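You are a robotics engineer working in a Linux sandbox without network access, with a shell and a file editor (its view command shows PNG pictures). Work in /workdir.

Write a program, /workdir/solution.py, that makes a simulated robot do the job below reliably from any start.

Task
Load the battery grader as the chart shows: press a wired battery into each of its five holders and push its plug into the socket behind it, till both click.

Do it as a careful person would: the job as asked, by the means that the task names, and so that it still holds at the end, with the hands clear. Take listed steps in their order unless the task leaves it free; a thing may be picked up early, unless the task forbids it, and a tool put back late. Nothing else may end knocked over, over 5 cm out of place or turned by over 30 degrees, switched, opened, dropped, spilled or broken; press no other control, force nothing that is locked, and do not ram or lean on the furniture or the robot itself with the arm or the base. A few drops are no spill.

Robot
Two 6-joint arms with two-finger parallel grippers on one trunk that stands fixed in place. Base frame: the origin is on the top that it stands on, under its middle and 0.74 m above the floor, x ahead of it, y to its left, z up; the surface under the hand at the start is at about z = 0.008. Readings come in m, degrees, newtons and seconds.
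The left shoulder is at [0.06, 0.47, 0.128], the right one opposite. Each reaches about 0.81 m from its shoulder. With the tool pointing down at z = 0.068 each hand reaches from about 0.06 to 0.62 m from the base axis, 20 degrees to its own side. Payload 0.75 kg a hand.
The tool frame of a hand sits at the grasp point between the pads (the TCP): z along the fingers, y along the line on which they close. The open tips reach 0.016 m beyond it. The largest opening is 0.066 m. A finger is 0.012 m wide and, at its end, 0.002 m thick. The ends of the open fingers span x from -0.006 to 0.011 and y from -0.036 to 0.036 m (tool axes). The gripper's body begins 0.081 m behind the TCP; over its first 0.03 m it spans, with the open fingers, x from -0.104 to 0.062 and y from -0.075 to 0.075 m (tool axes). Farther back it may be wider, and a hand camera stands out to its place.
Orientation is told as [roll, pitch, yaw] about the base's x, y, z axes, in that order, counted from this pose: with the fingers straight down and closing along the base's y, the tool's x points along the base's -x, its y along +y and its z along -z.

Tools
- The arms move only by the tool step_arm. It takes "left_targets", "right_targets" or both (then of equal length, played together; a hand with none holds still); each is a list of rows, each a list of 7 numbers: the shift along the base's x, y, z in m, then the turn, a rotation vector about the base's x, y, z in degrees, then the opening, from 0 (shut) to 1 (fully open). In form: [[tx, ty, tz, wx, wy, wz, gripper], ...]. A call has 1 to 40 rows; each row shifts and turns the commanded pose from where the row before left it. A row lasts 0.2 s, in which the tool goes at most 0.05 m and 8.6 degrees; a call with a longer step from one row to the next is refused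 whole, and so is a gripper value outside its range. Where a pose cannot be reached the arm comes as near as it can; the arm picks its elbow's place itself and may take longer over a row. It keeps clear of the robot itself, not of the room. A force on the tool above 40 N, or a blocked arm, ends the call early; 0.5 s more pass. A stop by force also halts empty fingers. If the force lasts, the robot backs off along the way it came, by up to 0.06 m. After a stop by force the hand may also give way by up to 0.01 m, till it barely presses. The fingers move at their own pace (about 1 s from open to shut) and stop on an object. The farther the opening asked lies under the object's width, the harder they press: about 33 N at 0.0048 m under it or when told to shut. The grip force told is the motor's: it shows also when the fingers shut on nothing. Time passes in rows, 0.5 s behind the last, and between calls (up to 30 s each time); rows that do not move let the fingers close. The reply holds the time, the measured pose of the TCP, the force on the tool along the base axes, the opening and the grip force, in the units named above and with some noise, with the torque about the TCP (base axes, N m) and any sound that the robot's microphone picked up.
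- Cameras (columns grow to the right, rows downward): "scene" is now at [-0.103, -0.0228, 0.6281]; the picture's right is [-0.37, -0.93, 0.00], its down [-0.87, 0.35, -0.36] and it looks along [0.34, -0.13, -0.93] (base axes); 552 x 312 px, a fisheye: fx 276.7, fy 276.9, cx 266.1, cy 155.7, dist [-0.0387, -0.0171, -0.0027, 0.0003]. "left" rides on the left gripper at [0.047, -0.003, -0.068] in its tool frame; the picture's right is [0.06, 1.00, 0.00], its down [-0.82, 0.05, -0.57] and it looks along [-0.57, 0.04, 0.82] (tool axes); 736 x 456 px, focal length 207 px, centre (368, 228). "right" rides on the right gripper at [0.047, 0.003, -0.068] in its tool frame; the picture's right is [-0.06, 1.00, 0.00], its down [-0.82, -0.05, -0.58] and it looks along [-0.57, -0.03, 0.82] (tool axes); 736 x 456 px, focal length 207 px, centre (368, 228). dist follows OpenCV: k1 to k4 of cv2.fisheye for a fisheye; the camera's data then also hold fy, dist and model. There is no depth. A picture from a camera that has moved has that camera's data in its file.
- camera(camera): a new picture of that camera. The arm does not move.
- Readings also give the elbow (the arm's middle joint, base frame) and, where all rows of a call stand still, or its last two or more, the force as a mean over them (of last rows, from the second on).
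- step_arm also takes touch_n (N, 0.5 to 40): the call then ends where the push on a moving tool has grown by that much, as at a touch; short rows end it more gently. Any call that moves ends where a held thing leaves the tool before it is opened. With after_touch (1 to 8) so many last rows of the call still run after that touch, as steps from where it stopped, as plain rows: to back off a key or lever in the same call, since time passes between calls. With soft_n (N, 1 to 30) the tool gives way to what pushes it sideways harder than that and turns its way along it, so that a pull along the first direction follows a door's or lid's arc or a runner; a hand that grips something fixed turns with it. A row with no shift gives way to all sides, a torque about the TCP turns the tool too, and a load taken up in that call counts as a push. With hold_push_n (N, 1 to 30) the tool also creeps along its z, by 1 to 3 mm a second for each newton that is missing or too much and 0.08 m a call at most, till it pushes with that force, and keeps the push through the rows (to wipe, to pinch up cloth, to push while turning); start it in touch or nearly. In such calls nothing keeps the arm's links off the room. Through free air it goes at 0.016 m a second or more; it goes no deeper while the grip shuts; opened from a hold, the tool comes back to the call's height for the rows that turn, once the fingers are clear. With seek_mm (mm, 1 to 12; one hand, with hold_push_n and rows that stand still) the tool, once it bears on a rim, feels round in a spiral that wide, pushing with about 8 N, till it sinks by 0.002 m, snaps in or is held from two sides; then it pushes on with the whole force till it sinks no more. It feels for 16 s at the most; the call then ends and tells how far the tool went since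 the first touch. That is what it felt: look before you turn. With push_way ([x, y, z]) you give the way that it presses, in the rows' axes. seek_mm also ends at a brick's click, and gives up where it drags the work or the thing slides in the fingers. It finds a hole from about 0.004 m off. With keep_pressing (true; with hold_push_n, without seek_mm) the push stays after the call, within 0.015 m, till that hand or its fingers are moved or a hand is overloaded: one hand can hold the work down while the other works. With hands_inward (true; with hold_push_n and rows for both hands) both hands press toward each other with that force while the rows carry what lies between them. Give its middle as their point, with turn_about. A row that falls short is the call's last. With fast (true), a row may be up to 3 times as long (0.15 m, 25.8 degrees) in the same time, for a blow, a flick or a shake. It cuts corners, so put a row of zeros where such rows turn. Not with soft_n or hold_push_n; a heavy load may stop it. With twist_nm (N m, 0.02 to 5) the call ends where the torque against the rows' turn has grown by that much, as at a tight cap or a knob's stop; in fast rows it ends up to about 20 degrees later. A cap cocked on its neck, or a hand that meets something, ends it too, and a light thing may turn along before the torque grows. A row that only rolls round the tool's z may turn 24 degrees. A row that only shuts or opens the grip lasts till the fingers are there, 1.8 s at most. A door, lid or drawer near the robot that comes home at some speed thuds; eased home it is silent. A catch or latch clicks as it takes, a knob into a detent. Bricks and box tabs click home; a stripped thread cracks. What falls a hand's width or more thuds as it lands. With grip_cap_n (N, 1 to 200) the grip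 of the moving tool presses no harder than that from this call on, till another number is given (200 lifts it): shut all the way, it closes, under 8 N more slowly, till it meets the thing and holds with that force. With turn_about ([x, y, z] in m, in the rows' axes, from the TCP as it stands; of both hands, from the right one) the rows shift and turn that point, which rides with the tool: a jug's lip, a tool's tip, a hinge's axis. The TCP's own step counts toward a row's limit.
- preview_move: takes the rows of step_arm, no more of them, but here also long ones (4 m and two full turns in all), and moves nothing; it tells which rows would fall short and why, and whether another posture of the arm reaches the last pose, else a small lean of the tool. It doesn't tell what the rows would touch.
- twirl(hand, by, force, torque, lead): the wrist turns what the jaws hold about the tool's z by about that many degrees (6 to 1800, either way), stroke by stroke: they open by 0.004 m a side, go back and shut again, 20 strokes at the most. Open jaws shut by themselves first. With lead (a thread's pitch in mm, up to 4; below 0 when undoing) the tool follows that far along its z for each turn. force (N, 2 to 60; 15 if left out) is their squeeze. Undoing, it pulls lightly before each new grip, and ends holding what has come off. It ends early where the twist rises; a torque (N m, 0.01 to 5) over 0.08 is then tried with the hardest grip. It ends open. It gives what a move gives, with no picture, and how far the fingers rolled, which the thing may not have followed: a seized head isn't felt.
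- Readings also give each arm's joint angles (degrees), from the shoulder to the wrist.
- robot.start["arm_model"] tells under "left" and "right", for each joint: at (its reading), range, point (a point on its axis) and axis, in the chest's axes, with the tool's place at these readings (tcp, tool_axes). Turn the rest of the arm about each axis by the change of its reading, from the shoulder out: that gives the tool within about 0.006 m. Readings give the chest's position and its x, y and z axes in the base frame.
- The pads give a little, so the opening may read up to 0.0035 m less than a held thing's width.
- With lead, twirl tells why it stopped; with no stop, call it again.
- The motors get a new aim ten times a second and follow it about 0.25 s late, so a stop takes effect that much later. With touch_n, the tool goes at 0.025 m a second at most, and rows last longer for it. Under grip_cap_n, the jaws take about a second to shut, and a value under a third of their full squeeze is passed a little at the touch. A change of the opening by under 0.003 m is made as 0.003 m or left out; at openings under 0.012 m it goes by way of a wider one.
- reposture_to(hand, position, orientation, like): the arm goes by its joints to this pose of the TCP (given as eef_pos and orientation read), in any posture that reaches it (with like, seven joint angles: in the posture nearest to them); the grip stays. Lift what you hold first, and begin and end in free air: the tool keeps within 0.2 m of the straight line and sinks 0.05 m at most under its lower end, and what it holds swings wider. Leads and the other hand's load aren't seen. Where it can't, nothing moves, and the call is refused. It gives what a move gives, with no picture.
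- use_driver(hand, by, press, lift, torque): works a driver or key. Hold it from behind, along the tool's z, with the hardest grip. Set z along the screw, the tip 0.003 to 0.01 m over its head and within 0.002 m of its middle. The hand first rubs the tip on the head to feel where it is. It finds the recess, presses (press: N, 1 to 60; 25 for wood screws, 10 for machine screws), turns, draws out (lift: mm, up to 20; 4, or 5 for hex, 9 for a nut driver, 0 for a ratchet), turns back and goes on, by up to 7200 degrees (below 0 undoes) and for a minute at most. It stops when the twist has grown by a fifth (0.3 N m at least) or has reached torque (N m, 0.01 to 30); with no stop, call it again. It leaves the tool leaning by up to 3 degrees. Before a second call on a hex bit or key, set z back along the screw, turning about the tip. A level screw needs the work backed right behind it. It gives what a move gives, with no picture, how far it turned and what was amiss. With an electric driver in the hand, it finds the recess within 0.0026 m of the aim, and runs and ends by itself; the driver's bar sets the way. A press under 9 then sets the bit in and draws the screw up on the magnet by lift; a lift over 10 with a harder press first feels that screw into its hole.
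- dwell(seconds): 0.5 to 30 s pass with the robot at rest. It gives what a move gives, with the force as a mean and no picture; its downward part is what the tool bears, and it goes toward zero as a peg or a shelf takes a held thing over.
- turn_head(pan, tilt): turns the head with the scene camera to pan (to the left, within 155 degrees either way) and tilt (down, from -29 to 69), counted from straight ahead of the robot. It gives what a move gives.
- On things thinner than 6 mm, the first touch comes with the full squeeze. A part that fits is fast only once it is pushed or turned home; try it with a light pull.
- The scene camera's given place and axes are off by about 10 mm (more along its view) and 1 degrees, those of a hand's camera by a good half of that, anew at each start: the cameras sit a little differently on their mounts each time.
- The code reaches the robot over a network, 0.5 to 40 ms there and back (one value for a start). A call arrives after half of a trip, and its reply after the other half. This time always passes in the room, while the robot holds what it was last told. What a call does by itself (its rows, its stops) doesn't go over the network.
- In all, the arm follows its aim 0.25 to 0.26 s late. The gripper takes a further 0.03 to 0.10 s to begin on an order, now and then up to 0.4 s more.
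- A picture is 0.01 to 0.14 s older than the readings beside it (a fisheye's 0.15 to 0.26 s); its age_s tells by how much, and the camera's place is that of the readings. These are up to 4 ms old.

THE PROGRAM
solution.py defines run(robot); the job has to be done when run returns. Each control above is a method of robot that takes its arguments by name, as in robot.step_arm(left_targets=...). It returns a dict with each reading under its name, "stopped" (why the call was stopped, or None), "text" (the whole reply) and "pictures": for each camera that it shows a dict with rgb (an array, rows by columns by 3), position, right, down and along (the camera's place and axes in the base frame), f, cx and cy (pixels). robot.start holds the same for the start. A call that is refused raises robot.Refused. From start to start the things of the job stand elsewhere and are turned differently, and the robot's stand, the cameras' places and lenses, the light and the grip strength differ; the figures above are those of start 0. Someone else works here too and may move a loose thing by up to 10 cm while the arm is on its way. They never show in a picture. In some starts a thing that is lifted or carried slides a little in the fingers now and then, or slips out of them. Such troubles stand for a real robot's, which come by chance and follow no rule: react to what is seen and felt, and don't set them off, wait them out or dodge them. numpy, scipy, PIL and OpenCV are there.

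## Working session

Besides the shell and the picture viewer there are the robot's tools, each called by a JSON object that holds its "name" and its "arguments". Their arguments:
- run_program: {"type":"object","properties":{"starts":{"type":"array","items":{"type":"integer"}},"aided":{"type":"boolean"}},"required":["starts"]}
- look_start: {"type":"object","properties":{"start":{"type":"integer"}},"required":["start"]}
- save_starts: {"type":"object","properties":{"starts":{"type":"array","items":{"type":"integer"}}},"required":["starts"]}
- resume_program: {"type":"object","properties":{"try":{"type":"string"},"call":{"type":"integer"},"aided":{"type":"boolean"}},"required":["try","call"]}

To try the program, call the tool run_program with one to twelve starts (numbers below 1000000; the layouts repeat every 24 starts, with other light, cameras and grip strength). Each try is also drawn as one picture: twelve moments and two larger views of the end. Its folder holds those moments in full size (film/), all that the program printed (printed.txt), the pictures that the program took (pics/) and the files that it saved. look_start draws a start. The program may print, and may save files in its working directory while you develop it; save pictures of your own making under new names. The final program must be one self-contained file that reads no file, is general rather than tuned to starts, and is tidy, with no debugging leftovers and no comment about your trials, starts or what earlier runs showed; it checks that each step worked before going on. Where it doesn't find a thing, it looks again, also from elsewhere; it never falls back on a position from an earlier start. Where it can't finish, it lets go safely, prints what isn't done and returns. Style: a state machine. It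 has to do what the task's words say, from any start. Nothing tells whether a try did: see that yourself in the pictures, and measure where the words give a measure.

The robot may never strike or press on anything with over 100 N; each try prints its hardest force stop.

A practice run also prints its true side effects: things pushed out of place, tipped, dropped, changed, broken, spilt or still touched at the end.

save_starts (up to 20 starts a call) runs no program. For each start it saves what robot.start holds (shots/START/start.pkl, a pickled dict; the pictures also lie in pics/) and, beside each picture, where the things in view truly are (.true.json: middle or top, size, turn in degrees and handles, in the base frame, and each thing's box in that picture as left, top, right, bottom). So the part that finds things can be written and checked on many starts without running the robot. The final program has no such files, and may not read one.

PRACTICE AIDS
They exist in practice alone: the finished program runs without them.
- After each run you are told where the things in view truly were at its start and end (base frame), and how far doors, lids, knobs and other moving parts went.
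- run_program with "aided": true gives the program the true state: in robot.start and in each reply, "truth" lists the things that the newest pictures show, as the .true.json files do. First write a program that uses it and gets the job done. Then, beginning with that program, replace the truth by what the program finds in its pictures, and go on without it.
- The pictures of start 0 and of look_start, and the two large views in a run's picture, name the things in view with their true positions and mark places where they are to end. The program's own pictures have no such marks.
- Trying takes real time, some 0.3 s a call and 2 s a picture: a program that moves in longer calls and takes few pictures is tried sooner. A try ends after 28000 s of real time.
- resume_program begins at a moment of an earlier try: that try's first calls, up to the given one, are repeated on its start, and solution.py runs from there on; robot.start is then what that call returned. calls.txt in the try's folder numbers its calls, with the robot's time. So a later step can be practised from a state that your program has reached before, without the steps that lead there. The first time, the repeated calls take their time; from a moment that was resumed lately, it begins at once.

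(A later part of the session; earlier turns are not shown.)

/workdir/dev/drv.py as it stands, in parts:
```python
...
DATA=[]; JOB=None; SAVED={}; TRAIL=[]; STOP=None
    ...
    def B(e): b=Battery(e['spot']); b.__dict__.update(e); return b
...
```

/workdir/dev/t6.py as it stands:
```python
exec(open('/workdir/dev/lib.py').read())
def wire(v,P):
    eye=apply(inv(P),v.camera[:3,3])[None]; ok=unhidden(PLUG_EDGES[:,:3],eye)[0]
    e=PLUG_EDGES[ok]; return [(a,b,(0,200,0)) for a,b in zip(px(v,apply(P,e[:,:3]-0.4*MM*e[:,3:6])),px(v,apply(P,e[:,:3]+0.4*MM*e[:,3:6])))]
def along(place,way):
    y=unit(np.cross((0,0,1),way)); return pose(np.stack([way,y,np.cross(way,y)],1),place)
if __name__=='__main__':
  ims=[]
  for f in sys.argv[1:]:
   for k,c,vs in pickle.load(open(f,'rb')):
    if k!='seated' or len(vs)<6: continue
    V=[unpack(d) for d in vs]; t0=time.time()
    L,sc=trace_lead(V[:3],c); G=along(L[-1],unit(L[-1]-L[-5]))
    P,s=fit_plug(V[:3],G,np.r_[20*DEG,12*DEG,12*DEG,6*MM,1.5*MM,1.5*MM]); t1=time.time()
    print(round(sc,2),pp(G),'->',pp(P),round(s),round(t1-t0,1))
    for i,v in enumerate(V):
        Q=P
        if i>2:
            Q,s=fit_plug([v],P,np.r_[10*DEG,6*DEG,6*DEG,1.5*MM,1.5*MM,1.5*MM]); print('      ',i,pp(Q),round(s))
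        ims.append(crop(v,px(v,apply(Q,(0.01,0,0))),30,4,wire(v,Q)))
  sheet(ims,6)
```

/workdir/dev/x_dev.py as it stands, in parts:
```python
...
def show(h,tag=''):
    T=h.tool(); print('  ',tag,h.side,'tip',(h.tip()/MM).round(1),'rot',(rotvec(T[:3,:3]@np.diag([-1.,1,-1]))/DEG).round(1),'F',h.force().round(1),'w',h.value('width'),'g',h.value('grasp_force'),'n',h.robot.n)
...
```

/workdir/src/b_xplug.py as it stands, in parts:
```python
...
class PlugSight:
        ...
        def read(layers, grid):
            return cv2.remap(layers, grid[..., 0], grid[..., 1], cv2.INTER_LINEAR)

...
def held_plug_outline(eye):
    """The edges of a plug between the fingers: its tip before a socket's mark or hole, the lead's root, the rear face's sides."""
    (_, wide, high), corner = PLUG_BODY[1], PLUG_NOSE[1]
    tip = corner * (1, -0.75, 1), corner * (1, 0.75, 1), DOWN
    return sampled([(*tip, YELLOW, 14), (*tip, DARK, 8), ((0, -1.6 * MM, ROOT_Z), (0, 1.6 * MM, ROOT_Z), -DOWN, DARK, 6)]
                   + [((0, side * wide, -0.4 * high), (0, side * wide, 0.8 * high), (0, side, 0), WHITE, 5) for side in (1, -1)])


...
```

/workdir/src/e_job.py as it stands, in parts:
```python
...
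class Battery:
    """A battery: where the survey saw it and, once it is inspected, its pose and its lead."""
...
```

```bash
cd /workdir; cat dev/drv.py dev/x_dev.py dev/off.py dev/res.py dev/lg.sh dev/mk.sh; grep -n -B8 "too near" runs/050_start21/log.txt | head -60
```

```text
import copy
DATA=[]; JOB=None; SAVED={}; TRAIL=[]; STOP=None
LOG=open('log.txt','w'); _print=print
def print(*a):
    _print(*a,file=LOG); LOG.flush()
    if isinstance(a[0],str) and a[0].split(':')[0] in State.__members__ and ':' in a[0]: _print('SETBACK',JOB.robot.n,JOB.channel,*a); show(JOB.hand)
def note(*a): print('   ',*a)
KEEP=('held','pinched','home','pregrasp','plug')
def keep(tag,P,views):
    if tag in KEEP: DATA.append((tag,P,[packed(v,JOB.hand) for v in views]))
def frozen(job,state):
    d={k:v for k,v in job.__dict__.items() if k not in('robot','hands','hand','loose','seated','battery','views')}
    N=lambda b:dict(b.__dict__,views=None); d['bats']=([dict(N(b),inspected=False) for b in job.loose],{k:N(b) for k,b in job.seated.items()},job.battery and N(job.battery))
    hs={}
    for s,h in job.hands.items():
        e={k:v for k,v in h.__dict__.items() if k not in('robot','chain','slack','last_fit')}
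        e['reply']={k:v for k,v in h.reply.items() if k not in('pictures','truth')}
        hs[s]=(e,copy.deepcopy(h.chain.__dict__),copy.deepcopy(h.slack.__dict__))
    return pickle.dumps((state.name,d,hs,job.hand.side))
def thawed(robot,blob):
    name,d,hs,side=pickle.loads(blob); job=Job(robot); lo,se,ba=d.pop('bats'); job.__dict__.update(d); job.hands={}
    def B(e): b=Battery(e['spot']); b.__dict__.update(e); return b
    job.loose=[B(e) for e in lo]; job.seated={k:B(e) for k,e in se.items()}; job.battery=ba and B(ba)
    for s,(e,c,k) in hs.items():
        h=Hand.__new__(Hand); h.__dict__.update(e); h.robot=robot; h.chain=Chain.__new__(Chain); h.chain.__dict__.update(c); h.slack=Slack(); h.slack.__dict__.update(k); job.hands[s]=h
    job.hand=job.hands[side]; return job,State[name]
def run(robot):
    global JOB
    if 'RESUME' in globals():
        Hand.__init__=lambda s,*a:None
        JOB,state=thawed(Logged(robot,RESUME[0]),zlib.decompress(base64.b64decode(RESUME[1])))
    else: JOB,state=Job(Logged(robot)),State.FIND_GRADER
    job=JOB
    try:
        while state:
            print(state.name,job.robot.n,job.hand.side,job.channel); SAVED[job.robot.n]=frozen(job,state)
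            if STOP and STOP(job,state): break
            state=job.step(state)
    finally: pickle.dump(DATA,open('data.pkl','wb')); pickle.dump(SAVED,open('states.pkl','wb')); _print('seated',sorted(job.seated),'plugged',job.plugged)
_relax=Hand.relax
def relax(s):
    if TRAIL: note(' '.join(TRAIL)); TRAIL.clear()
    _relax(s)
Hand.relax=relax
import pickle,traceback,base64,zlib,time
np.set_printoptions(suppress=True,precision=4,linewidth=170)
class Logged:
    """dev: counts every call"""
    def __init__(s,robot,n=0): s.r=robot; s.start=robot.start; s.Refused=robot.Refused; s.n=n; s.last=robot.start; s.truth={}
    def __getattr__(s,name):
        f=getattr(s.r,name)
        def call(**k):
            out=f(**k); s.n+=1; s.last=out
            if name=='preview_move' and 'every row' not in out['text']: print('   preview',out['text'][:150])
            if name=='step_arm' and (out['stopped'] or 'out of reach' in out['text'] or 'heard' in out['text']):
                print('   [%d]'%s.n,[l[:160] for l in out['text'].split('\n') if l.startswith(('heard','stopped')) or 'out of reach' in l])
            return out
        return call
def show(h,tag=''):
    T=h.tool(); print('  ',tag,h.side,'tip',(h.tip()/MM).round(1),'rot',(rotvec(T[:3,:3]@np.diag([-1.,1,-1]))/DEG).round(1),'F',h.force().round(1),'w',h.value('width'),'g',h.value('grasp_force'),'n',h.robot.n)
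def pp(P): return '%s %s'%((P[:3,3]/MM).round(1),Rotation.from_matrix(P[:3,:3]).as_euler('ZYX',degrees=True).round(1))
def truth(h,name):
    return [dict(t,w=apply(h.stand,t['centre'])) for t in h.robot.last.get('truth',[]) if name in t['name']]
def packed(v,h): return dict(camera=v.camera,jpg=cv2.imencode('.jpg',v.rgb.astype(np.uint8),[1,98,cv2.IMWRITE_JPEG_SAMPLING_FACTOR,cv2.IMWRITE_JPEG_SAMPLING_FACTOR_444])[1].tobytes(),focal=v.focal,centre=v.centre,tool=h.tool(),width=h.value('width'),mount=h.mount,side=h.side,stand=h.stand,n=h.robot.n,truth=h.robot.last.get('truth'))
def near_truth(h,name,p):
    T=[t for t in truth(h,name) if np.linalg.norm(t['w']-p)<0.03]
    return min(T,key=lambda t:np.linalg.norm(t['w']-p)) if T else None
def trail(h,target,point,way,force):
    p=apply(h.tool(),point); out='%d:(%.1f %.1f %.1f|%.0f)'%(force@way,*((p-apply(target,point))/MM),-h.force()@way)
    t=near_truth(h,'wired battery',p) if way[2] else None
    return out+('[%.1f %.1f %.1f]'%tuple((t['w']-apply(target,point))/MM) if t else '')
# offline: load(run,call) gives a thawed job without a robot
import glob,os
os.chdir('/tmp')
exec(''.join(open(f).read() for f in sorted(glob.glob('/workdir/src/[a-e]_*.py'))+['/workdir/dev/x_dev.py','/workdir/dev/drv.py']))
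print=_print
def load(run,call):
    Hand.__init__=lambda s,*a:None
    return thawed(None,pickle.load(open(f'/workdir/runs/{run}/states.pkl','rb'))[call])[0]
def why(h,ts):
    out=[]
    for t in ts:
        j=h.joints_for(t); out.append('S%.2f'%h.stretch(t) if h.stretch(t)>=0.965 else 'none' if j is None else 'j5=%d'%(j[4]/DEG) if j[4]<15*DEG else 'ok')
    return out
import pickle,zlib,base64,sys
b=pickle.load(open(f'/workdir/runs/{sys.argv[1]}/states.pkl','rb'))[int(sys.argv[2])]
open('/tmp/res.py','w').write('RESUME=(%d,%r)\n'%(int(sys.argv[2]),base64.b64encode(zlib.compress(b)).decode()))
#!/bin/sh
# usage: lg.sh run [from] [to] : short log
awk -v a="${2:-0}" -v b="${3:-99999}" '/^[A-Z_]+ [0-9]+ /{p=($2>=a && $2<=b)} p' /workdir/runs/$1/log.txt | grep -v -E '^    [0-9-]*:\(|^PLAN' | cut -c1-170
#!/bin/sh
cd /workdir; cat src/[a-e]_*.py "$@" > solution.py; python3 -m py_compile solution.py
121-TOUCH_PANEL 431 left 0
122-    held plug [ 0.6  0.1 -0.4] [-0.1  3.7  0. ] [ 6 12  0 10  0] at [-6.2  0.6  2.9] [-0.3  4.4  0.5]
123-    touch [ 0.1  0.  -0.1] 7.9
124-    0:(-6.7 -0.4 0.0|0) 0:(-5.1 0.3 -0.1|1) 0:(-4.8 0.7 -1.1|1) 0:(-4.8 0.1 -1.6|1) 1:(-4.9 0.3 -1.4|3) 2:(-4.9 0.3 -1.4|2) 3:(-4.9 0.3 -1.4|4)
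125-TOUCH_PANEL 447 left 0
126-    held plug [ 0.5  0.1 -0.5] [-0.2 12.1  0.1] [ 6 14  0 10  0] at [-5.3 -0.6  5.1] [-0.7 12.   0.1]
127-    touch [-0.8 -0.   0.6] 11.2
128-    0:(-6.9 -0.9 -0.5|1) 0:(-5.5 -1.1 0.5|1) 0:(-5.2 -1.1 0.5|1) 0:(-4.8 -1.4 0.6|2) 1:(-4.2 -1.2 0.6|3) 2:(-3.5 -1.1 0.6|5) 3:(-3.4 -1.1 0.6|7)
129:TOUCH_PANEL: the fingers hold the plug too near to its nose
--
149-TOUCH_PANEL 536 left 1
150-    held plug [0.5 0.  0.1] [ 0.1  6.8 -0.4] [4 9 0 5 0] at [-6.3 -0.9  4.8] [0.  7.3 0.3]
151-    touch [ 0.1  0.  -0. ] 9.3
152-    0:(-6.9 0.5 -0.1|0) 0:(-5.7 0.9 0.2|0) 0:(-4.8 -0.4 0.2|1) 0:(-4.8 -0.4 -0.1|2) 1:(-4.7 -0.5 -0.4|2) 2:(-4.7 -0.6 -0.3|4) 3:(-4.7 -0.8 -0.3|6)
153-TOUCH_PANEL 553 left 1
154-    held plug [ 0.4  0.1 -0.6] [-0.   8.  -0.2] [4 9 0 5 0] at [-5.7 -0.5  4.2] [-0.4  8.4 -0.1]
155-    touch [-0.6 -0.   0.3] 9.8
156-    0:(-7.5 -0.3 -0.7|1) 0:(-6.8 -0.1 -0.6|1) 0:(-6.0 0.3 -0.7|0) 0:(-5.1 -0.8 -0.0|2) 1:(-4.6 -0.7 0.1|3) 2:(-4.2 -0.9 0.1|4) 3:(-4.2 -0.9 0.1|5)
157:TOUCH_PANEL: the fingers hold the plug too near to its nose
--
194-TOUCH_PANEL 716 right 4
195-    held plug [ 0.2 -0.  -0.3] [-0.1  2.8  0.3] [ 6 14  0 10  0] at [-6.8 -0.1  4.6] [0.2 3.2 0.4]
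196-    touch [ 0.4 -0.  -0.2] 9.4
197-    0:(-6.8 -0.5 0.3|0) 0:(-5.7 -0.3 0.6|1) 0:(-4.5 -0.8 0.3|1) 0:(-4.7 0.0 0.1|2) 1:(-4.7 0.4 0.0|3) 2:(-4.6 0.8 0.1|4) 3:(-4.6 0.8 0.2|5)
198-TOUCH_PANEL 732 right 4
199-    held plug [ 0.2 -0.1  0. ] [-0.   9.   0.2] [ 6  9  0 10  0] at [-4.4  0.5  2.9] [0.5 9.1 0.6]
200-    touch [-2.   0.1  1.6] 9.4
201-    0:(-7.6 -0.2 0.3|1) 0:(-7.6 -0.2 0.3|1) 0:(-6.6 0.1 -0.5|1) 0:(-5.7 0.7 -1.0|1) 1:(-4.8 0.1 -1.1|2) 2:(-4.2 0.1 -0.9|2) 3:(-3.6 0.1 -1.0|5)
202:TOUCH_PANEL: the fingers hold the plug too near to its nose
--
224-TOUCH_PANEL 823 right 4
225-    held plug [-0.4  0.  -0.3] [ 0.  10.6 -0.1] [ 6 11  0 10  0] at [-5.  -0.4  4.4] [ 0.3 10.9 -0.1]
226-    touch [-2.1  0.1  1.6] 11.0
227-    0:(-6.5 -0.8 0.6|1) 0:(-6.4 -0.5 0.8|1) 0:(-6.4 -0.5 0.8|1) 0:(-5.3 -1.2 0.6|0) 1:(-5.3 -1.1 0.3|2) 2:(-4.0 -0.8 0.1|3) 3:(-3.2 -0.6 0.1|4)
228-TOUCH_PANEL 839 right 4
229-    held plug [ 0.7  0.  -0.9] [-0.  18.7  0.1] [14  0  0 10  0] at [-5.6  1.2  3.5] [ 0.2 19.2  0.2]
230-    touch [-0.4  0.   0.3] 9.5
231-    0:(-6.4 0.5 0.8|1) 0:(-4.7 -0.1 0.6|2) 0:(-4.7 0.8 0.4|2) 0:(-4.7 0.8 0.4|2) 1:(-4.7 0.8 0.4|5) 2:(-4.7 0.9 0.4|6) 3:(-4.7 0.9 0.5|7)
232:TOUCH_PANEL: the fingers hold the plug too near to its nose
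--
287-TOUCH_PANEL 1054 right 3
288-    held plug [-0.2  0.   0.1] [0.  8.9 0. ] [ 6 11  0 10  0] at [-6.3 -0.4  4.8] [0.3 9.3 0. ]
289-    touch [-0.6  0.   0.5] 9.9
290-    0:(-6.5 -0.6 0.0|1) 0:(-6.3 -0.7 0.0|1) 0:(-6.1 -0.2 0.2|1) 0:(-6.1 -0.2 0.2|0) 1:(-4.8 -0.5 0.1|2) 2:(-4.1 0.0 -0.2|2) 3:(-3.8 0.0 -0.1|3)
291-TOUCH_PANEL 1070 right 3
292-    held plug [-0.1  0.  -0.3] [ 0.  13.1 -0. ] [ 6  9  0 10  0] at [-6.3 -0.3  6.4] [ 0.8 13.   0.9]
293-    touch [-0.4  0.   0.4] 12.1
294-    0:(-7.4 -0.7 -0.1|0) 0:(-6.6 -0.9 0.1|0) 0:(-6.4 -1.1 0.1|1) 0:(-6.4 -1.1 0.1|1) 1:(-4.5 -0.2 2.2|2) 2:(-4.5 -0.2 2.3|3) 3:(-4.4 -0.1 2.3|3)
295:TOUCH_PANEL: the fingers hold the plug too near to its nose
--
317-TOUCH_PANEL 1163 right 2
318-    held plug [ 0.3  0.  -0.2] [0.  8.6 0.1] [ 6 14  0 10  0] at [-6.   1.4  4.6] [0.5 9.  0. ]
319-    touch [-0.4  0.   0.3] 9.7
320-    0:(-5.2 0.4 0.0|1) 0:(-5.0 1.6 -0.1|2) 0:(-5.0 1.6 -0.1|2) 0:(-5.0 1.6 -0.1|2) 1:(-4.3 1.7 0.1|2) 2:(-4.3 1.7 0.3|3) 3:(-4.3 1.7 0.3|4)
321-TOUCH_PANEL 1180 right 2
322-    held plug [ 1.  -0.1 -1. ] [ 0.  18.7  0.2] [14  0  0 10  0] at [-4.4  0.   4.3] [ 0.4 19.   0.2]
323-    touch [-1.3  0.   1.1] 11.2
324-    0:(-7.2 -0.1 -0.4|1) 0:(-5.1 0.9 0.1|1) 0:(-3.7 0.4 0.2|0) 0:(-3.7 0.6 0.1|-0) 1:(-3.6 0.1 0.3|3) 2:(-3.5 0.1 0.3|3) 3:(-3.5 0.3 0.3|4)
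325:TOUCH_PANEL: the fingers hold the plug too near to its nose
--
```

```bash
cd /workdir; sed -i 's/return sampled(\[(\*tip, YELLOW, 14)/return sampled([(*tip, SHADED_YELLOW, 14)/' src/b_xplug.py; grep -n "SHADED" src/*.py; cat dev/t12.py; grep -n "^CHECK_CELL" runs/050_start21/log.txt | head -3; grep -n "^CHECK_CELL" runs/050_start3/log.txt | head -3
```

```text
src/b_vision.py:69:DARK, YELLOW, BLUE, WHITE, SHADED_YELLOW = range(5)
src/b_xplug.py:120:    return sampled([(*tip, SHADED_YELLOW, 14), (*tip, DARK, 8), ((0, -1.6 * MM, ROOT_Z), (0, 1.6 * MM, ROOT_Z), -DOWN, DARK, 6)]
src/e_job.py:635:        on_yellow = np.count_nonzero(fit.matched[:, 9] == SHADED_YELLOW) >= 8
import sys
sys.argv,args=sys.argv[:1],sys.argv[1:]
__name__='x'
exec(open('/workdir/dev/t6.py').read())
import os
if not os.path.exists('/workdir/dev/held.pkl'):
    H=[]
    for f in sorted(glob.glob('/workdir/runs/0[34]*/data.pkl')):
        try: H+=[(f.split('/')[-2],P,vs[0]) for t,P,vs in pickle.load(open(f,'rb')) if t=='held']
        except Exception: pass
    pickle.dump(H,open('/workdir/dev/held.pkl','wb'))
H=pickle.load(open('/workdir/dev/held.pkl','rb'))
def held_plug_outline(eye):
    (_, wide, high), (tip, nose_wide, nose_high) = PLUG_BODY[1], PLUG_NOSE[1]
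    ends = (tip, -0.75 * nose_wide, nose_high), (tip, 0.75 * nose_wide, nose_high)
    return sampled([(*ends, DOWN, YELLOW, 14), (*ends, DOWN, DARK, 8), ((0, -1.6 * MM, ROOT_Z), (0, 1.6 * MM, ROOT_Z), -DOWN, DARK, 6)]
                   + [((0, side * wide, -0.4 * high), (0, side * wide, 0.8 * high), (0, side, 0), WHITE, 5) for side in (1, -1)])
ims=[]
for k,(r,P,d) in list(enumerate(H))[int(args[0]):int(args[1])]:
    if np.linalg.norm(P[:3,3])<0.05: P=d['tool']@P
    v=unpack(d); held=inv(d['tool'])@P
    spread = [1 * DEG, 4 * DEG, 1 * DEG, 1 * MM, 0.5 * MM, 1.5 * MM]
    guesses = [pitched(held,p*DEG)@pose(None,(0,0,z*MM)) for z in(0,2.5,-2.5) for p in (0,8,-8)]
    fits = [Fit(v, held_plug_outline, d['mount'], g, spread, (5, 3, 2), PLUG_BODY.mean(axis=0)) for g in guesses]
    fit = max(fits, key=lambda fit: fit.count // 3); Q=d['tool']@fit.pose
    v.camera=d['tool']@d['mount']
    tip=np.sum(fit.matched[:,0]>0.02)
    E=fit.matched; u=unit(E[:,3:6])*0.2*MM
    L=[(a,b,(0,255,0)) for a,b in zip(px(v,apply(Q,E[:,:3]-u)),px(v,apply(Q,E[:,:3]+u)))]
    im=crop(v,px(v,apply(P,(0.012,0,0.002))),28,2.85,L,1.4); 
    dz=np.linalg.norm(px(v,apply(Q,(0.024,0,0.0024)))-px(v,apply(P,(0.024,0,0.0024))))
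    cv2.putText(im,'%d %d/%d %.1f'%(k,tip,fit.count-tip,dz),(3,12),0,0.45,(0,255,255)); ims.append(im)
sheet(ims,8); print(len(H))
98:CHECK_CELL 352 left 0
106:CHECK_CELL 384 left 0
132:CHECK_CELL 477 left 0
76:CHECK_CELL 299 left 0
108:CHECK_CELL 409 left 0
134:CHECK_CELL 496 left 0
```

```bash
cd /workdir; python3 - <<'E'
import re
s=open('dev/drv.py').read()
s=s.replace("def B(e): b=Battery(e['spot']);","def B(e): b=Battery(e['spot'],e['side']);")
s=s.replace("DATA=[]; JOB=None;","NSB=[0]; DATA=[]; JOB=None;")
s=s.replace("and ':' in a[0]: _print('SETBACK',JOB.robot.n,JOB.channel,*a); show(JOB.hand)","and ':' in a[0]:\n        NSB[0]+=1; show(JOB.hand)\n        if NSB[0]<=10: _print('SETBACK',JOB.robot.n,JOB.channel,*a)\n    if isinstance(a[0],str) and a[0].startswith('Not done'): _print(*a)")
open('dev/drv.py','w').write(s)
E
python3 dev/res.py 050_start3 299; dev/mk.sh dev/x_dev.py dev/drv.py /tmp/res.py
```

```text
(no output)
```

{"name": "resume_program", "arguments": {"try": "050_start3", "call": 299, "aided": true}}

```text
start 3: the program ran to its end; ended at 1289 s after 855 calls; force stops 0; side effects: none; picture: runs/051_start3/film.png
truly, at the start (base frame, m): red battery lead middle [0.471, 0.33, 0.003]; wired battery middle [0.38, 0.371, 0.009], turned -118.0 degrees; white lead plug middle [0.538, 0.287, 0.004], turned -118.0 degrees; red battery lead middle [0.402, 0.257, 0.004]; wired battery middle [0.307, 0.29, 0.009], turned -103.0 degrees; white lead plug middle [0.482, 0.248, 0.004], turned -103.0 degrees; red battery lead middle [0.359, 0.248, 0.003]; wired battery middle [0.266, 0.212, 0.009], turned -73.0 degrees; white lead plug middle [0.438, 0.263, 0.004], turned -73.0 degrees; red battery lead middle [0.424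, -0.305, 0.003]; wired battery middle [0.337, -0.254, 0.009], turned -115.0 degrees; white lead plug middle [0.5, -0.33, 0.004], turned -115.0 degrees; red battery lead middle [0.3, -0.361, 0.003]; wired battery middle [0.207, -0.397, 0.009], turned -74.0 degrees; white lead plug middle [0.379, -0.347, 0.004], turned -74.0 degrees; loading chart middle [0.663, -0.049, 0.133], turned -92.0 degrees
truly, at the end (base frame, m): red battery lead middle [0.4, 0.118, 0.026]; wired battery middle [0.33, 0.102, 0.021], turned -90.0 degrees; white lead plug middle [0.45, 0.102, 0.034], turned -90.0 degrees; red battery lead middle [0.407, -0.042, 0.023]; wired battery middle [0.329, -0.03, 0.021], turned -90.0 degrees; white lead plug middle [0.45, -0.03, 0.034], turned -90.0 degrees; red battery lead middle [0.401, 0.053, 0.022]; wired battery middle [0.33, 0.036, 0.021], turned -90.0 degrees; white lead plug middle [0.45, 0.036, 0.034], turned -90.0 degrees; red battery lead middle [0.4, -0.114, 0.024]; wired battery middle [0.33, -0.096, 0.021], turned -90.0 degrees; white lead plug middle [0.45, -0.096, 0.034], turned -90.0 degrees; red battery lead middle [0.406, -0.148, 0.022]; wired battery middle [0.33, -0.162, 0.021], turned -90.0 degrees; white lead plug middle [0.45, -0.162, 0.034], turned -90.0 degrees
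SETBACK 616 3 TOUCH_PANEL: the fingers hold the plug too near to its nose
SETBACK 734 3 TOUCH_PANEL: the fingers hold the plug too near to its nose
SETBACK 790 2 TOUCH_PANEL: the fingers hold the plug too near to its nose
SETBACK 846 2 TOUCH_PANEL: the fingers hold the plug too near to its nose
seated [0, 1, 2, 3, 4] plugged {0, 1, 2, 3, 4}
```

```bash
cd /workdir; cut -c1-230 runs/051_start3/log.txt | grep -v ^PLAN
```

```text
CHECK_CELL 299 left 0
    seat [ 0.5 -0.   0.4] [-0.   1.5 -0. ] [49, 51] 1.2
FIND_PLUG 306 left 0
    lead 3 0.64 0 [0.155 0.007 0.053]
    plug 3 [150.9 138.8  78.2] [  4.6 -23.3   0.9] 52
    lead 6 0.68 0 [0.148 0.006 0.057]
    plug 6 [153.2 139.2  76. ] [ -8.2 -58.7   6.7] 62
PICK_PLUG 324 left 0
    pregrasp [150.5 138.8  77.1] [ -3.8 -42.8   3.3] 14 [-28.  22. -24.] [ 9.   0.  -4.5]
    pregrasp [150.8 138.1  77.1] [  3.5 -27.3   1.7] 56 [-28.  22. -24.] [ 9.   0.  -4.5]
    width 0.0109
CARRY_PLUG 338 left 0
    held plug [ 0.3  0.1 -0.5] [-0.2 -1.5  0.1] [ 6  0  0  9 14] at [-28.4   1.    4.4] [ 0.5 -1.9 -0.2]
TOUCH_PANEL 342 left 0
    held plug [-0.   0.  -0.2] [ 0.1 11.1 -0.1] [ 6  0  0 10 14] at [-4.7 -0.7  4. ] [-0.7 11.5 -0.3]
    touch [-2.3 -0.2  2.2] 3.8
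    0:(-5.8 0.4 0.2|3) 0:(-4.0 -1.0 -0.2|3) 0:(-3.9 -1.0 -0.2|2) 0:(-3.9 -1.1 -0.2|2) 1:(-4.0 -1.0 -0.3|4) 2:(-3.3 -0.9 -0.4|5) 3:(-3.0 -0.8 -0.5|9)
TOUCH_PANEL 359 left 0
    held plug [ 0.9 -0.  -0.1] [-0.1  2.5  0.1] [14  0  0 10 14] at [-7.1 -1.1  4.2] [-0.6  3.   0.1]
    touch [-0. -0.  0.] 5.4
    0:(-6.5 -0.2 -0.8|3) 0:(-6.4 -0.7 -1.2|4) 0:(-6.4 -0.7 -1.2|4) 0:(-6.4 -0.7 -1.2|4) 1:(-6.5 -1.1 -0.3|6) 2:(-6.5 -1.1 -0.3|7) 3:(-6.5 -1.1 -0.2|8)
PUSH_PLUG 383 left 0
   [401] ['heard: snap']
    0:(-7.8 -1.2 0.4|4) 0:(-7.8 -1.2 0.4|3) 1:(-7.6 -1.3 0.4|4) 3:(-6.6 -1.4 0.3|5) 6:(-5.9 -1.0 0.5|8) 10:(-5.9 -0.7 0.4|14) 13:(-5.4 -0.3 0.3|15) 16:(-5.2 -0.1 0.2|22) 19:(-2.0 0.2 0.3|17) 22:(0.2 0.4 0.3|29) 22:(0.4 0.5 0.2|30)
CHECK_CELL 405 left 0
    seat [0.2 0.  0.6] [-0.   1.4 -0. ] [50, 51] 1.4
FIND_PLUG 412 left 1
    lead 3 0.62 0 [0.157 0.005 0.051]
    plug 3 [150.1  70.7  78.4] [  4.2 -22.    1. ] 36
    lead 6 0.64 0 [0.155 0.004 0.053]
    plug 6 [150.5  71.5  77. ] [  3.8 -28.4  11.8] 52
PICK_PLUG 431 left 1
    pregrasp [149.6  71.1  77.1] [  3.  -27.8   2.5] 53 [ 0. 30.  0.] [ 9.   0.  -4.5]
    pregrasp [148.   70.4  77.4] [  3.2 -31.7   3.1] 53 [ 0. 30.  0.] [ 9.   0.  -4.5]
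    width 0.0109
CARRY_PLUG 442 left 1
    held plug [ 0.6  0.  -1. ] [-0.1  5.6 -0.2] [ 8  0  0  9 14] at [-27.5   1.5   1.2] [-0.   5.4  0.3]
TOUCH_PANEL 446 left 1
    held plug [ 0.8 -0.  -0.3] [-0.1 -0.4 -0. ] [12  0  0  8 14] at [-5.9 -0.9  3.3] [-0.3 -0.1 -0.3]
    touch [-1.1 -0.1  0.3] 6.1
    0:(-6.1 -0.5 -0.7|1) 0:(-4.6 -1.0 -0.1|2) 0:(-4.1 -1.4 -1.1|3) 0:(-4.1 -1.4 -1.1|3) 1:(-4.2 -1.1 -1.6|3) 2:(-4.1 -0.9 -1.6|4) 3:(-4.1 -0.9 -1.6|6)
PUSH_PLUG 463 left 1
   [481] ['heard: snap']
    0:(-7.8 -1.0 0.5|3) 0:(-7.8 -1.0 0.5|3) 1:(-7.2 -1.2 0.1|3) 3:(-6.8 -1.2 0.1|5) 6:(-6.1 -0.8 0.0|10) 10:(-5.8 -0.4 -0.2|16) 13:(-5.5 0.1 -0.1|16) 16:(-3.1 0.5 0.1|15) 19:(-0.2 1.0 -0.2|21) 22:(-0.1 1.3 -0.3|25)
CHECK_CELL 485 left 1
    seat [ 0.3 -0.1  0.3] [-0.   1.4 -0. ] [52, 53] 1.0
FIND_PLUG 493 right 4
    lead 3 0.62 0 [0.148 0.002 0.059]
    plug 3 [ 153.7 -129.    74.9] [  2.8 -50.3  -0.4] 92
PICK_PLUG 503 right 4
    pregrasp [ 152.9 -128.    77.5] [ -4.9 -36.5   5.4] 44 [15. 22.  0.] [ 9.   0.  -4.5]
    pregrasp [ 152.7 -128.6   76.3] [  2.4 -28.1   0.7] 43 [15. 22.  0.] [ 9.   0.  -4.5]
    width 0.0109
CARRY_PLUG 516 right 4
    held plug [-0.5 -0.2  1.5] [ 0.1 -0.9 -0.1] [ 6  0  0 10 14] at [-29.5  -0.6  14.3] [-0.  -2.5  0.1]
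TOUCH_PANEL 520 right 4
    held plug [-0.7 -0.1  0.6] [0.  2.4 0.1] [14  0  0 10 14] at [-6.5  0.3  4.8] [0.6 2.8 0.1]
    touch [-0.6 -0.   0.4] 6.4
    0:(-5.8 -0.1 0.1|2) 0:(-4.8 0.0 -0.1|2) 0:(-4.5 -0.2 -0.4|2) 0:(-4.5 -0.2 -0.4|3) 1:(-4.6 0.2 -0.5|3) 2:(-4.6 0.2 -0.4|5) 3:(-4.5 0.3 -0.2|7)
PUSH_PLUG 537 right 4
   [553] ['heard: snap']
    0:(-7.5 0.9 0.4|3) 0:(-7.5 0.9 0.4|3) 1:(-7.0 0.8 0.5|3) 3:(-6.0 0.5 0.3|8) 6:(-5.6 0.2 0.4|11) 10:(-5.5 0.2 0.3|20) 13:(-0.0 -0.1 0.3|14) 22:(0.2 -0.4 0.3|32)
CHECK_CELL 557 right 4
    seat [0.1 0.  0.2] [0.  1.4 0. ] [52, 55] 1.0
FIND_PLUG 564 right 3
    lead 3 0.61 0 [ 0.155 -0.01   0.053]
    plug 3 [151.4 -76.4  73. ] [ -7.4 -49.8   1. ] 64
    lead 6 0.65 0 [ 0.147 -0.01   0.057]
    plug 6 [151.9 -76.4  74.4] [ -5.4 -50.8  -3.5] 56
PICK_PLUG 582 right 3
    pregrasp [150.7 -75.9  76.8] [ -9.8 -32.2   1.9] 52 [28. 22.  0.] [ 9.   0.  -4.5]
    pregrasp [151.5 -75.8  76.7] [ -8.1 -28.8  -0.1] 52 [28. 22.  0.] [ 9.   0.  -4.5]
    width 0.0109
CARRY_PLUG 596 right 3
    held plug [ 0.8 -0.2  1.4] [ 0.2 -2.7 -0.2] [ 0  0  0 10 14] at [-26.3  -1.   11.2] [-0.1 -3.7  0.1]
TOUCH_PANEL 600 right 3
    held plug [-1.1  0.3 -3.3] [-0.1 10.2 -0. ] [ 0  0  0  3 14] at [-1.7  0.1  3. ] [-0.3 10.3 -0.1]
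    touch [-5.4  0.1  4.2] 5.2
    0:(-7.6 -0.9 -0.5|3) 0:(-6.4 0.3 -0.8|2) 0:(-5.4 0.7 -0.8|1) 0:(-4.2 -0.2 -0.5|2) 1:(0.2 -1.6 1.3|2) 2:(1.2 -1.4 1.3|5) 3:(1.5 -0.4 1.3|4)
TOUCH_PANEL: the fingers hold the plug too near to its nose
    right tip [113.7 -65.7  30.7] rot [  0.2 -19.2  -0.2] F [1.5 2.5 0.9] w 0.0109 g 30.0 n 616
CHECK_CELL 622 right 3
    seat [0.1 0.  0.1] [-0.   1.6 -0. ] [53, 53] 0.9
FIND_PLUG 628 right 3
    lead 3 0.57 0 [ 0.12  -0.009  0.046]
    plug 3 [120.3 -74.7  64.9] [10.  -8.4 14.6] 130
PICK_PLUG 638 right 3
    pregrasp [121.2 -74.4  64.8] [ 9.8 -8.4 18.2] 37 [ 0. 30.  0.] [ 9.   0.  -1.5]
    pregrasp [121.5 -73.8  64.3] [ 9.3 -8.5 21.6] 34 [ 0. 30.  0.] [9. 0. 0.]
    width 0.0109
CARRY_PLUG 651 right 3
    held plug [ 0.3 -0.1  1.7] [ 0.1 -3.5 -0.2] [10  0  0  2  0] at [-27.    0.6  17.3] [-0.2 -5.6  0.1]
TOUCH_PANEL 655 right 3
    held plug [-0.4  0.   0.3] [ 0.   6.  -0.1] [14  0  0  6 14] at [-6.6 -0.2  4.5] [ 0.1  6.1 -0.8]
    touch [-0.6  0.   0.4] 4.7
    0:(-8.0 0.6 0.5|2) 0:(-7.5 0.3 0.1|2) 0:(-6.7 0.3 -0.5|2) 0:(-5.8 0.6 -0.7|2) 1:(-4.1 -0.5 -0.3|3) 2:(-4.1 -0.5 -0.3|5) 3:(-4.1 -0.3 -0.4|8)
PUSH_PLUG 671 right 3
   [708] ['stopped in row 2 (right hand): the arm was blocked (hand on something outside); the commanded pose is now the measured one']
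    0:(-7.1 -1.3 -1.7|2) 0:(-6.9 -0.8 -1.5|4) 1:(-7.0 -0.4 -1.5|4) 3:(-7.0 -0.2 -1.5|6) 6:(-7.0 -0.2 -1.5|11) 10:(-7.0 -0.2 -1.4|14) 13:(-7.0 -0.3 -1.3|15) 16:(-6.9 -0.4 -1.2|20) 19:(-7.0 -0.5 -1.2|25) 22:(-6.9 -0.5 -1.1|27)
    held plug [-0.6 -0.  -1.6] [ 0.1  6.7 -0.1] [ 6  0  0  0 14] at [-17.7   2.1  -4. ] [-0.8  6.6 -0.5]
TOUCH_PANEL 711 right 3
    held plug [-0.2 -0.5  0.1] [ 0.3  6.8 -0.1] [ 6  0  0  5 14] at [-2.  -2.1  6.3] [0.  6.6 0.4]
    touch [-5.1  0.1  2.2] 8.2
    0:(-7.6 -0.6 -1.2|2) 0:(-7.6 -0.6 -1.2|1) 0:(-7.3 -0.6 -1.0|2) 0:(-7.0 0.6 0.1|1) 1:(-5.0 -1.5 0.1|1) 2:(-1.2 -1.8 2.1|2) 3:(0.4 -1.7 1.6|5)
TOUCH_PANEL: the fingers hold the plug too near to its nose
    right tip [117.3 -67.2  42.7] rot [  0.8 -39.7  -1. ] F [-0.3 -0.3 -0.4] w 0.0109 g 29.9 n 734
CHECK_CELL 740 right 3
    seat [-0.3  0.   0.1] [0.  1.4 0. ] [53, 53] 1.0
FIND_PLUG 746 right 2
    lead 3 0.6 0 [0.151 0.003 0.052]
    plug 3 [148.6   2.3  74.1] [  1.3 -51.6  -7.6] 86
PICK_PLUG 756 right 2
    pregrasp [148.1   2.8  76.9] [ -1.6 -39.5  -1. ] 44 [28. 22.  0.] [ 9.   0.  -4.5]
    pregrasp [148.2   3.   76.6] [  2.6 -33.4  -5.7] 50 [28. 22.  0.] [ 9.   0.  -4.5]
    width 0.0109
CARRY_PLUG 770 right 2
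    held plug [-0.4 -0.2  2. ] [0.1 9.4 0.1] [ 0  0  0  7 14] at [-32.5  -0.7   9. ] [-0.   9.5  0.9]
TOUCH_PANEL 774 right 2
    held plug [0.3 0.  1. ] [ 0.   5.9 -0.1] [ 8  0  0  9 14] at [-1.3 -0.2  5.7] [-0.   5.6  0.1]
    touch [-5.8  0.   2.8] 8.5
    0:(-6.2 0.6 -0.0|2) 0:(-5.7 0.6 0.3|3) 0:(-5.1 0.1 -0.4|3) 0:(-3.4 -0.4 -0.2|2) 1:(0.3 -1.2 0.4|4) 2:(0.3 -0.5 0.2|5) 3:(0.3 -0.4 0.2|6)
TOUCH_PANEL: the fingers hold the plug too near to its nose
    right tip [117.2   0.8  34.5] rot [  0.2 -31.3  -0.2] F [-1.7 -3.8 -0.6] w 0.0109 g 29.7 n 790
CHECK_CELL 796 right 2
    seat [-0.4  0.   0.1] [-0.   1.1 -0. ] [52, 53] 0.8
FIND_PLUG 802 right 2
    lead 3 0.51 0 [0.132 0.003 0.036]
    plug 3 [127.    2.2  60.9] [ -7.3 -36.1   3.7] 110
PICK_PLUG 812 right 2
    pregrasp [126.5   2.   63.9] [ -8.4 -24.1   2.8] 38 [ 0. 22.  0.] [ 9.   0.  -4.5]
    pregrasp [126.5   1.8  63.4] [ -5.7 -20.4   1. ] 40 [ 0. 22.  0.] [ 9.   0.  -4.5]
    width 0.0109
CARRY_PLUG 826 right 2
    held plug [-0.5 -0.2  1.5] [  0.2 -15.2  -0.1] [ 6  0  0  3 14] at [-28.6  -0.7   9.4] [ -0.6 -15.    0.8]
TOUCH_PANEL 830 right 2
    held plug [ 0.2  0.1 -0.6] [ 0.  12.4  0. ] [ 6  0  0 10 14] at [-5.6  0.1  5.1] [ 0.6 12.5 -0. ]
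    touch [-1.3  0.   1.5] 3.7
    0:(-7.0 1.0 0.3|2) 0:(-5.6 0.3 0.6|1) 0:(-5.2 -0.5 -0.1|3) 0:(-4.3 0.1 -0.7|3) 1:(-4.3 0.2 -0.4|5) 2:(-4.2 0.2 0.6|6) 3:(-4.1 0.2 0.9|6)
TOUCH_PANEL: the fingers hold the plug too near to its nose
    right tip [111.6   1.2  32.3] rot [ 0.2 -6.8  0.4] F [-0.2 -0.4  0.4] w 0.0109 g 30.2 n 846
CHECK_CELL 853 right 2
    seat [0.  0.  0.2] [0.  1.5 0. ] [52, 53] 1.0
FIND_PLUG 859 right 3
    lead 3 0.54 0 [ 0.124 -0.008  0.044]
    plug 3 [122.1 -74.   65.3] [ 3.2 -2.2 15.9] 127
RELAY 869 right 3
    pinch 0.128 [107.9 -75.1  61.6] [ 18.7 -17.1  -0. ] [19. 17.  8.] [-0. 20. -8.]
CHECK_CELL 885 right 3
    seat [0.  0.  0.1] [-0.   1.8 -0. ] [53, 52] 1.1
FIND_PLUG 892 right 3
    lead 3 0.56 0 [ 0.121 -0.002  0.045]
    plug 3 [121.2 -68.8  65.6] [11.6 -4.8 16.7] 132
PICK_PLUG 902 right 3
    pregrasp [121.9 -68.3  64.8] [11.5 -5.1 15.5] 46 [ 0. 30.  0.] [ 9.   0.  -1.5]
    pregrasp [122.6 -68.8  64.5] [12.7 -5.1 15.5] 33 [ 0. 30.  0.] [9. 0. 0.]
    width 0.0109
CARRY_PLUG 916 right 3
    held plug [ 0.3 -0.1  0.6] [-0.  -0.   0.2] [14  0  0  2  2] at [-29.7  -2.6   6.7] [-0.1 -0.9 -0.4]
TOUCH_PANEL 920 right 3
    held plug [-0.4 -0.   0.3] [-0.  -0.2  0.1] [14  0  0  8 14] at [-6.9  2.3  4.3] [0.3 0.1 0.2]
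    touch [-0.1  0.   0. ] 6.7
    0:(-6.6 -1.2 0.1|1) 0:(-6.2 -0.3 -0.1|2) 0:(-4.9 1.0 -0.0|2) 0:(-4.4 1.7 -0.2|4) 1:(-4.4 2.5 -0.7|3) 2:(-4.4 2.5 -0.7|4) 3:(-4.4 2.5 -0.7|5)
PUSH_PLUG 937 right 3
   [954] ['heard: snap']
    0:(-7.7 0.5 -0.2|2) 0:(-7.7 0.5 -0.2|2) 1:(-7.5 0.3 -0.1|2) 3:(-6.2 -0.0 -0.0|5) 6:(-5.4 0.2 -0.1|8) 10:(-5.4 0.1 0.0|12) 13:(-5.3 0.0 -0.0|16) 16:(-1.4 -0.5 0.2|14) 22:(0.2 -0.7 0.3|27)
CHECK_CELL 958 right 3
    seat [-0.3 -0.   0.2] [-0.   1.6 -0. ] [53, 51] 1.1
FIND_PLUG 965 right 2
    lead 3 0.53 0 [0.135 0.005 0.037]
    plug 3 [129.2   3.9  64.8] [-1.  -3.8  1.3] 96
RELAY 975 right 2
    pinch 0.124 [113.3   4.4  59.1] [ 13.7 -22.    0. ] [14. 22.  1.] [-0. 20. -1.]
CHECK_CELL 989 right 2
    seat [-0.2  0.   0.1] [-0.1  1.7 -0. ] [53, 50] 1.1
FIND_PLUG 996 right 2
    lead 3 0.53 0 [0.135 0.003 0.037]
    plug 3 [128.9   3.1  63.6] [-2.2 -9.1  2.6] 103
PICK_PLUG 1006 right 2
    pregrasp [130.1   3.2  63.3] [ -1.4 -12.2  -0. ] 44 [ 0. 30.  0.] [ 9.   0.  -1.5]
    pregrasp [130.3   3.2  63.3] [-1.6 -9.8  1.4] 37 [ 0. 30.  0.] [ 9.  0. -3.]
    width 0.0109
CARRY_PLUG 1017 right 2
    held plug [-0.9  0.1  0.9] [ -0.  -11.6  -0. ] [ 6  0  0  4 14] at [-30.7  -0.4   8.7] [ -0.7 -11.    0.6]
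TOUCH_PANEL 1021 right 2
    held plug [-0.1 -0.2  0.1] [ 0.1 11.   0. ] [ 6  0  0 10 14] at [-4.7 -0.1  4.4] [ 0.5 11.3  0.1]
    touch [-2.3 -0.   1.9] 3.9
    0:(-6.3 -0.1 0.3|3) 0:(-5.1 -0.2 0.2|2) 0:(-4.4 0.1 -0.4|3) 0:(-4.4 0.1 -0.4|3) 1:(-4.0 0.4 -0.4|3) 2:(-3.6 0.5 -0.4|4) 3:(-2.8 0.5 -0.3|6)
TOUCH_PANEL 1038 right 2
    held plug [0.6 0.  0.1] [ 0.1  1.8 -0.3] [14  0  0  7 14] at [-8.2  1.1  5.2] [-0.4  2.2 -0.7]
    touch [ 1.2 -0.  -0.6] 6.1
    0:(-6.8 0.4 0.2|3) 0:(-6.7 0.4 0.2|2) 0:(-6.7 0.5 0.2|3) 0:(-6.7 0.6 0.2|2) 1:(-6.7 0.3 0.2|4) 2:(-6.7 0.4 0.2|5) 3:(-6.7 0.3 0.2|8)
PUSH_PLUG 1053 right 2
   [1079] ['heard: snap']
    0:(-7.9 0.7 1.2|2) 0:(-7.6 0.9 1.2|2) 1:(-6.8 1.3 1.1|3) 3:(-6.3 1.0 1.1|5) 6:(-5.8 0.7 1.2|8) 10:(-5.4 0.5 1.2|13) 13:(-2.1 0.0 1.2|12) 16:(-0.4 -0.1 1.2|21) 22:(-0.3 -0.2 1.3|28)
CHECK_CELL 1083 right 2
    seat [ 0.2 -0.   0.4] [-0.  1. -0.] [52, 51] 1.0
CHECK_PLUG 1091 left 0
    gap 2.0 64 [np.float64(2.0), np.float64(2.0)]
CHECK_CELL 1097 left 0
    seat [-0.1  0.   0.9] [0.  1.2 0. ] [53, 53] 1.6
CHECK_PLUG 1104 left 1
    gap 2.0 37 [np.float64(2.0), np.float64(2.0)]
CHECK_CELL 1110 left 1
    seat [-0.3 -0.   0.2] [0.  1.3 0. ] [52, 54] 1.0
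CHECK_PLUG 1118 right 2
    gap 3.0 27 [np.float64(3.5), np.float64(2.0)]
CHECK_CELL 1125 right 2
    seat [0.2 0.  0.1] [0. 2. 0.] [52, 53] 1.2
CHECK_PLUG 1131 right 3
    gap 2.0 64 [np.float64(0.0), np.float64(2.0)]
CHECK_CELL 1138 right 3
    seat [ 0.5  0.  -0. ] [-0.   1.3 -0. ] [52, 52] 0.7
CHECK_PLUG 1145 right 4
    gap 0.0 79 [np.float64(0.0), np.float64(0.0)]
FINISH 1152 right 4
```

```bash
cd /workdir; cat dev/v6.py dev/v5.py dev/t6.py; python3 dev/v6.py 051_start3 590 850
```

```text
# usage: v6.py run : held-plug pictures with overlays and the truth
import sys
sys.argv,args=sys.argv[:1],sys.argv[1:]
__name__='x'
exec(open('/workdir/dev/t6.py').read())
D=pickle.load(open(f'/workdir/runs/{args[0]}/data.pkl','rb')); ims=[]
for tag,P,vs in D:
    d=vs[0]
    if tag=='held' and int(args[1])<=d['n']<=int(args[2]):
        v=unpack(d); G=grader_outline(v.camera[:3,3]); u=unit(G[:,3:6])*0.4*MM
        L=wire(v,P)+[(a,b,(0,0,255)) for a,b in zip(px(v,G[:,:3]-u),px(v,G[:,:3]+u))]
        c=px(v,apply(P,(0.017,0,0)))
        im=crop(v,c,32,5,L); cv2.putText(im,'%s %d'%(tag,d['n']),(3,14),0,0.5,(0,255,255)); ims+=[im,crop(v,c,32,5)]
        m=apply(P,(0.012,0,0))
        for t in d['truth'] or []:
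            w=apply(d['stand'],t['centre'])
            if 'plug' in t['name'] and np.linalg.norm(w-m)<0.01: print(d['n'],pp(P),'mid',(m/MM).round(1),'true',(w/MM).round(1),t['yaw'],t['tilt'],t['foot_top_z'])
sheet(ims[:16],4)
# usage: v5.py run n0 n1 [tags] : whole upright pictures with the fitted plug, for calls n0..n1
import sys
sys.argv,args=sys.argv[:1],sys.argv[1:]
__name__='x'
exec(open('/workdir/dev/t6.py').read())
D=pickle.load(open(f'/workdir/runs/{args[0]}/data.pkl','rb')); ims=[]
r=int(args[3]) if len(args)>3 else 110; tags=args[4].split(',') if len(args)>4 else None
for tag,P,vs in D:
    if int(args[1])<=vs[0]['n']<=int(args[2]) and (tags is None or tag in tags):
        for d in vs[-3:]:
            v=unpack(d); im=crop(v,px(v,apply(P,(0.0,0,0))),r,190/r,wire(v,P)); cv2.putText(im,'%s %d'%(tag,d['n']),(3,14),0,0.5,(0,255,255)); ims.append(im)
sheet(ims[:20],min(5,len(ims)))
exec(open('/workdir/dev/lib.py').read())
def wire(v,P):
    eye=apply(inv(P),v.camera[:3,3])[None]; ok=unhidden(PLUG_EDGES[:,:3],eye)[0]
    e=PLUG_EDGES[ok]; return [(a,b,(0,200,0)) for a,b in zip(px(v,apply(P,e[:,:3]-0.4*MM*e[:,3:6])),px(v,apply(P,e[:,:3]+0.4*MM*e[:,3:6])))]
def along(place,way):
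    y=unit(np.cross((0,0,1),way)); return pose(np.stack([way,y,np.cross(way,y)],1),place)
if __name__=='__main__':
  ims=[]
  for f in sys.argv[1:]:
   for k,c,vs in pickle.load(open(f,'rb')):
    if k!='seated' or len(vs)<6: continue
    V=[unpack(d) for d in vs]; t0=time.time()
    L,sc=trace_lead(V[:3],c); G=along(L[-1],unit(L[-1]-L[-5]))
    P,s=fit_plug(V[:3],G,np.r_[20*DEG,12*DEG,12*DEG,6*MM,1.5*MM,1.5*MM]); t1=time.time()
    print(round(sc,2),pp(G),'->',pp(P),round(s),round(t1-t0,1))
    for i,v in enumerate(V):
        Q=P
        if i>2:
            Q,s=fit_plug([v],P,np.r_[10*DEG,6*DEG,6*DEG,1.5*MM,1.5*MM,1.5*MM]); print('      ',i,pp(Q),round(s))
        ims.append(crop(v,px(v,apply(Q,(0.01,0,0))),30,4,wire(v,Q)))
  sheet(ims,6)
600 [ 81.4 -67.   44.7] [-0.1 -3.7  0.1] mid [ 93.4 -67.   45.5] true [ 87.6 -63.5  43.3] -89.0 89 [0.039, 0.048]
615 [106.  -65.9  36.5] [-0.3 10.3 -0.1] mid [117.8 -65.9  34.3] true [113.5 -62.2  37.3] -90.0 86 [0.033, 0.043]
655 [ 80.7 -65.4  50.8] [-0.2 -5.6  0.1] mid [ 92.7 -65.5  52. ] true [ 92.7 -61.4  51.3] -90.0 90 [0.048, 0.056]
670 [101.1 -66.2  38. ] [ 0.1  6.1 -0.8] mid [113.1 -66.2  36.7] true [113.7 -62.2  37.3] -90.0 84 [0.032, 0.043]
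711 [ 90.  -63.9  29.5] [-0.8  6.6 -0.5] mid [101.9 -64.   28.2] true [ 97.6 -60.3  30.4] -92.0 76 [0.023, 0.038]
733 [105.7 -68.1  39.8] [0.  6.6 0.4] mid [117.6 -68.1  38.5] true [113.6 -64.2  40.4] -91.0 83 [0.036, 0.047]
774 [75.2 -0.7 42.5] [-0.   9.5  0.9] mid [87.1 -0.7 40.5] true [82.   2.5 41.3] -90.0 89 [0.038, 0.047]
789 [106.4  -0.2  39.2] [-0.   5.6  0.1] mid [118.3  -0.2  38. ] true [113.    3.9  38.3] -90.0 99 [0.033, 0.045]
830 [79.1 -0.7 42.9] [ -0.6 -15.    0.8] mid [90.7 -0.9 46. ] true [92.1  2.7 41.3] -91.0 89 [0.038, 0.047]
845 [102.1   0.1  38.6] [ 0.6 12.5 -0. ] mid [113.8   0.2  36. ] true [114.1   3.9  34.3] -90.0 74 [0.028, 0.043]
```

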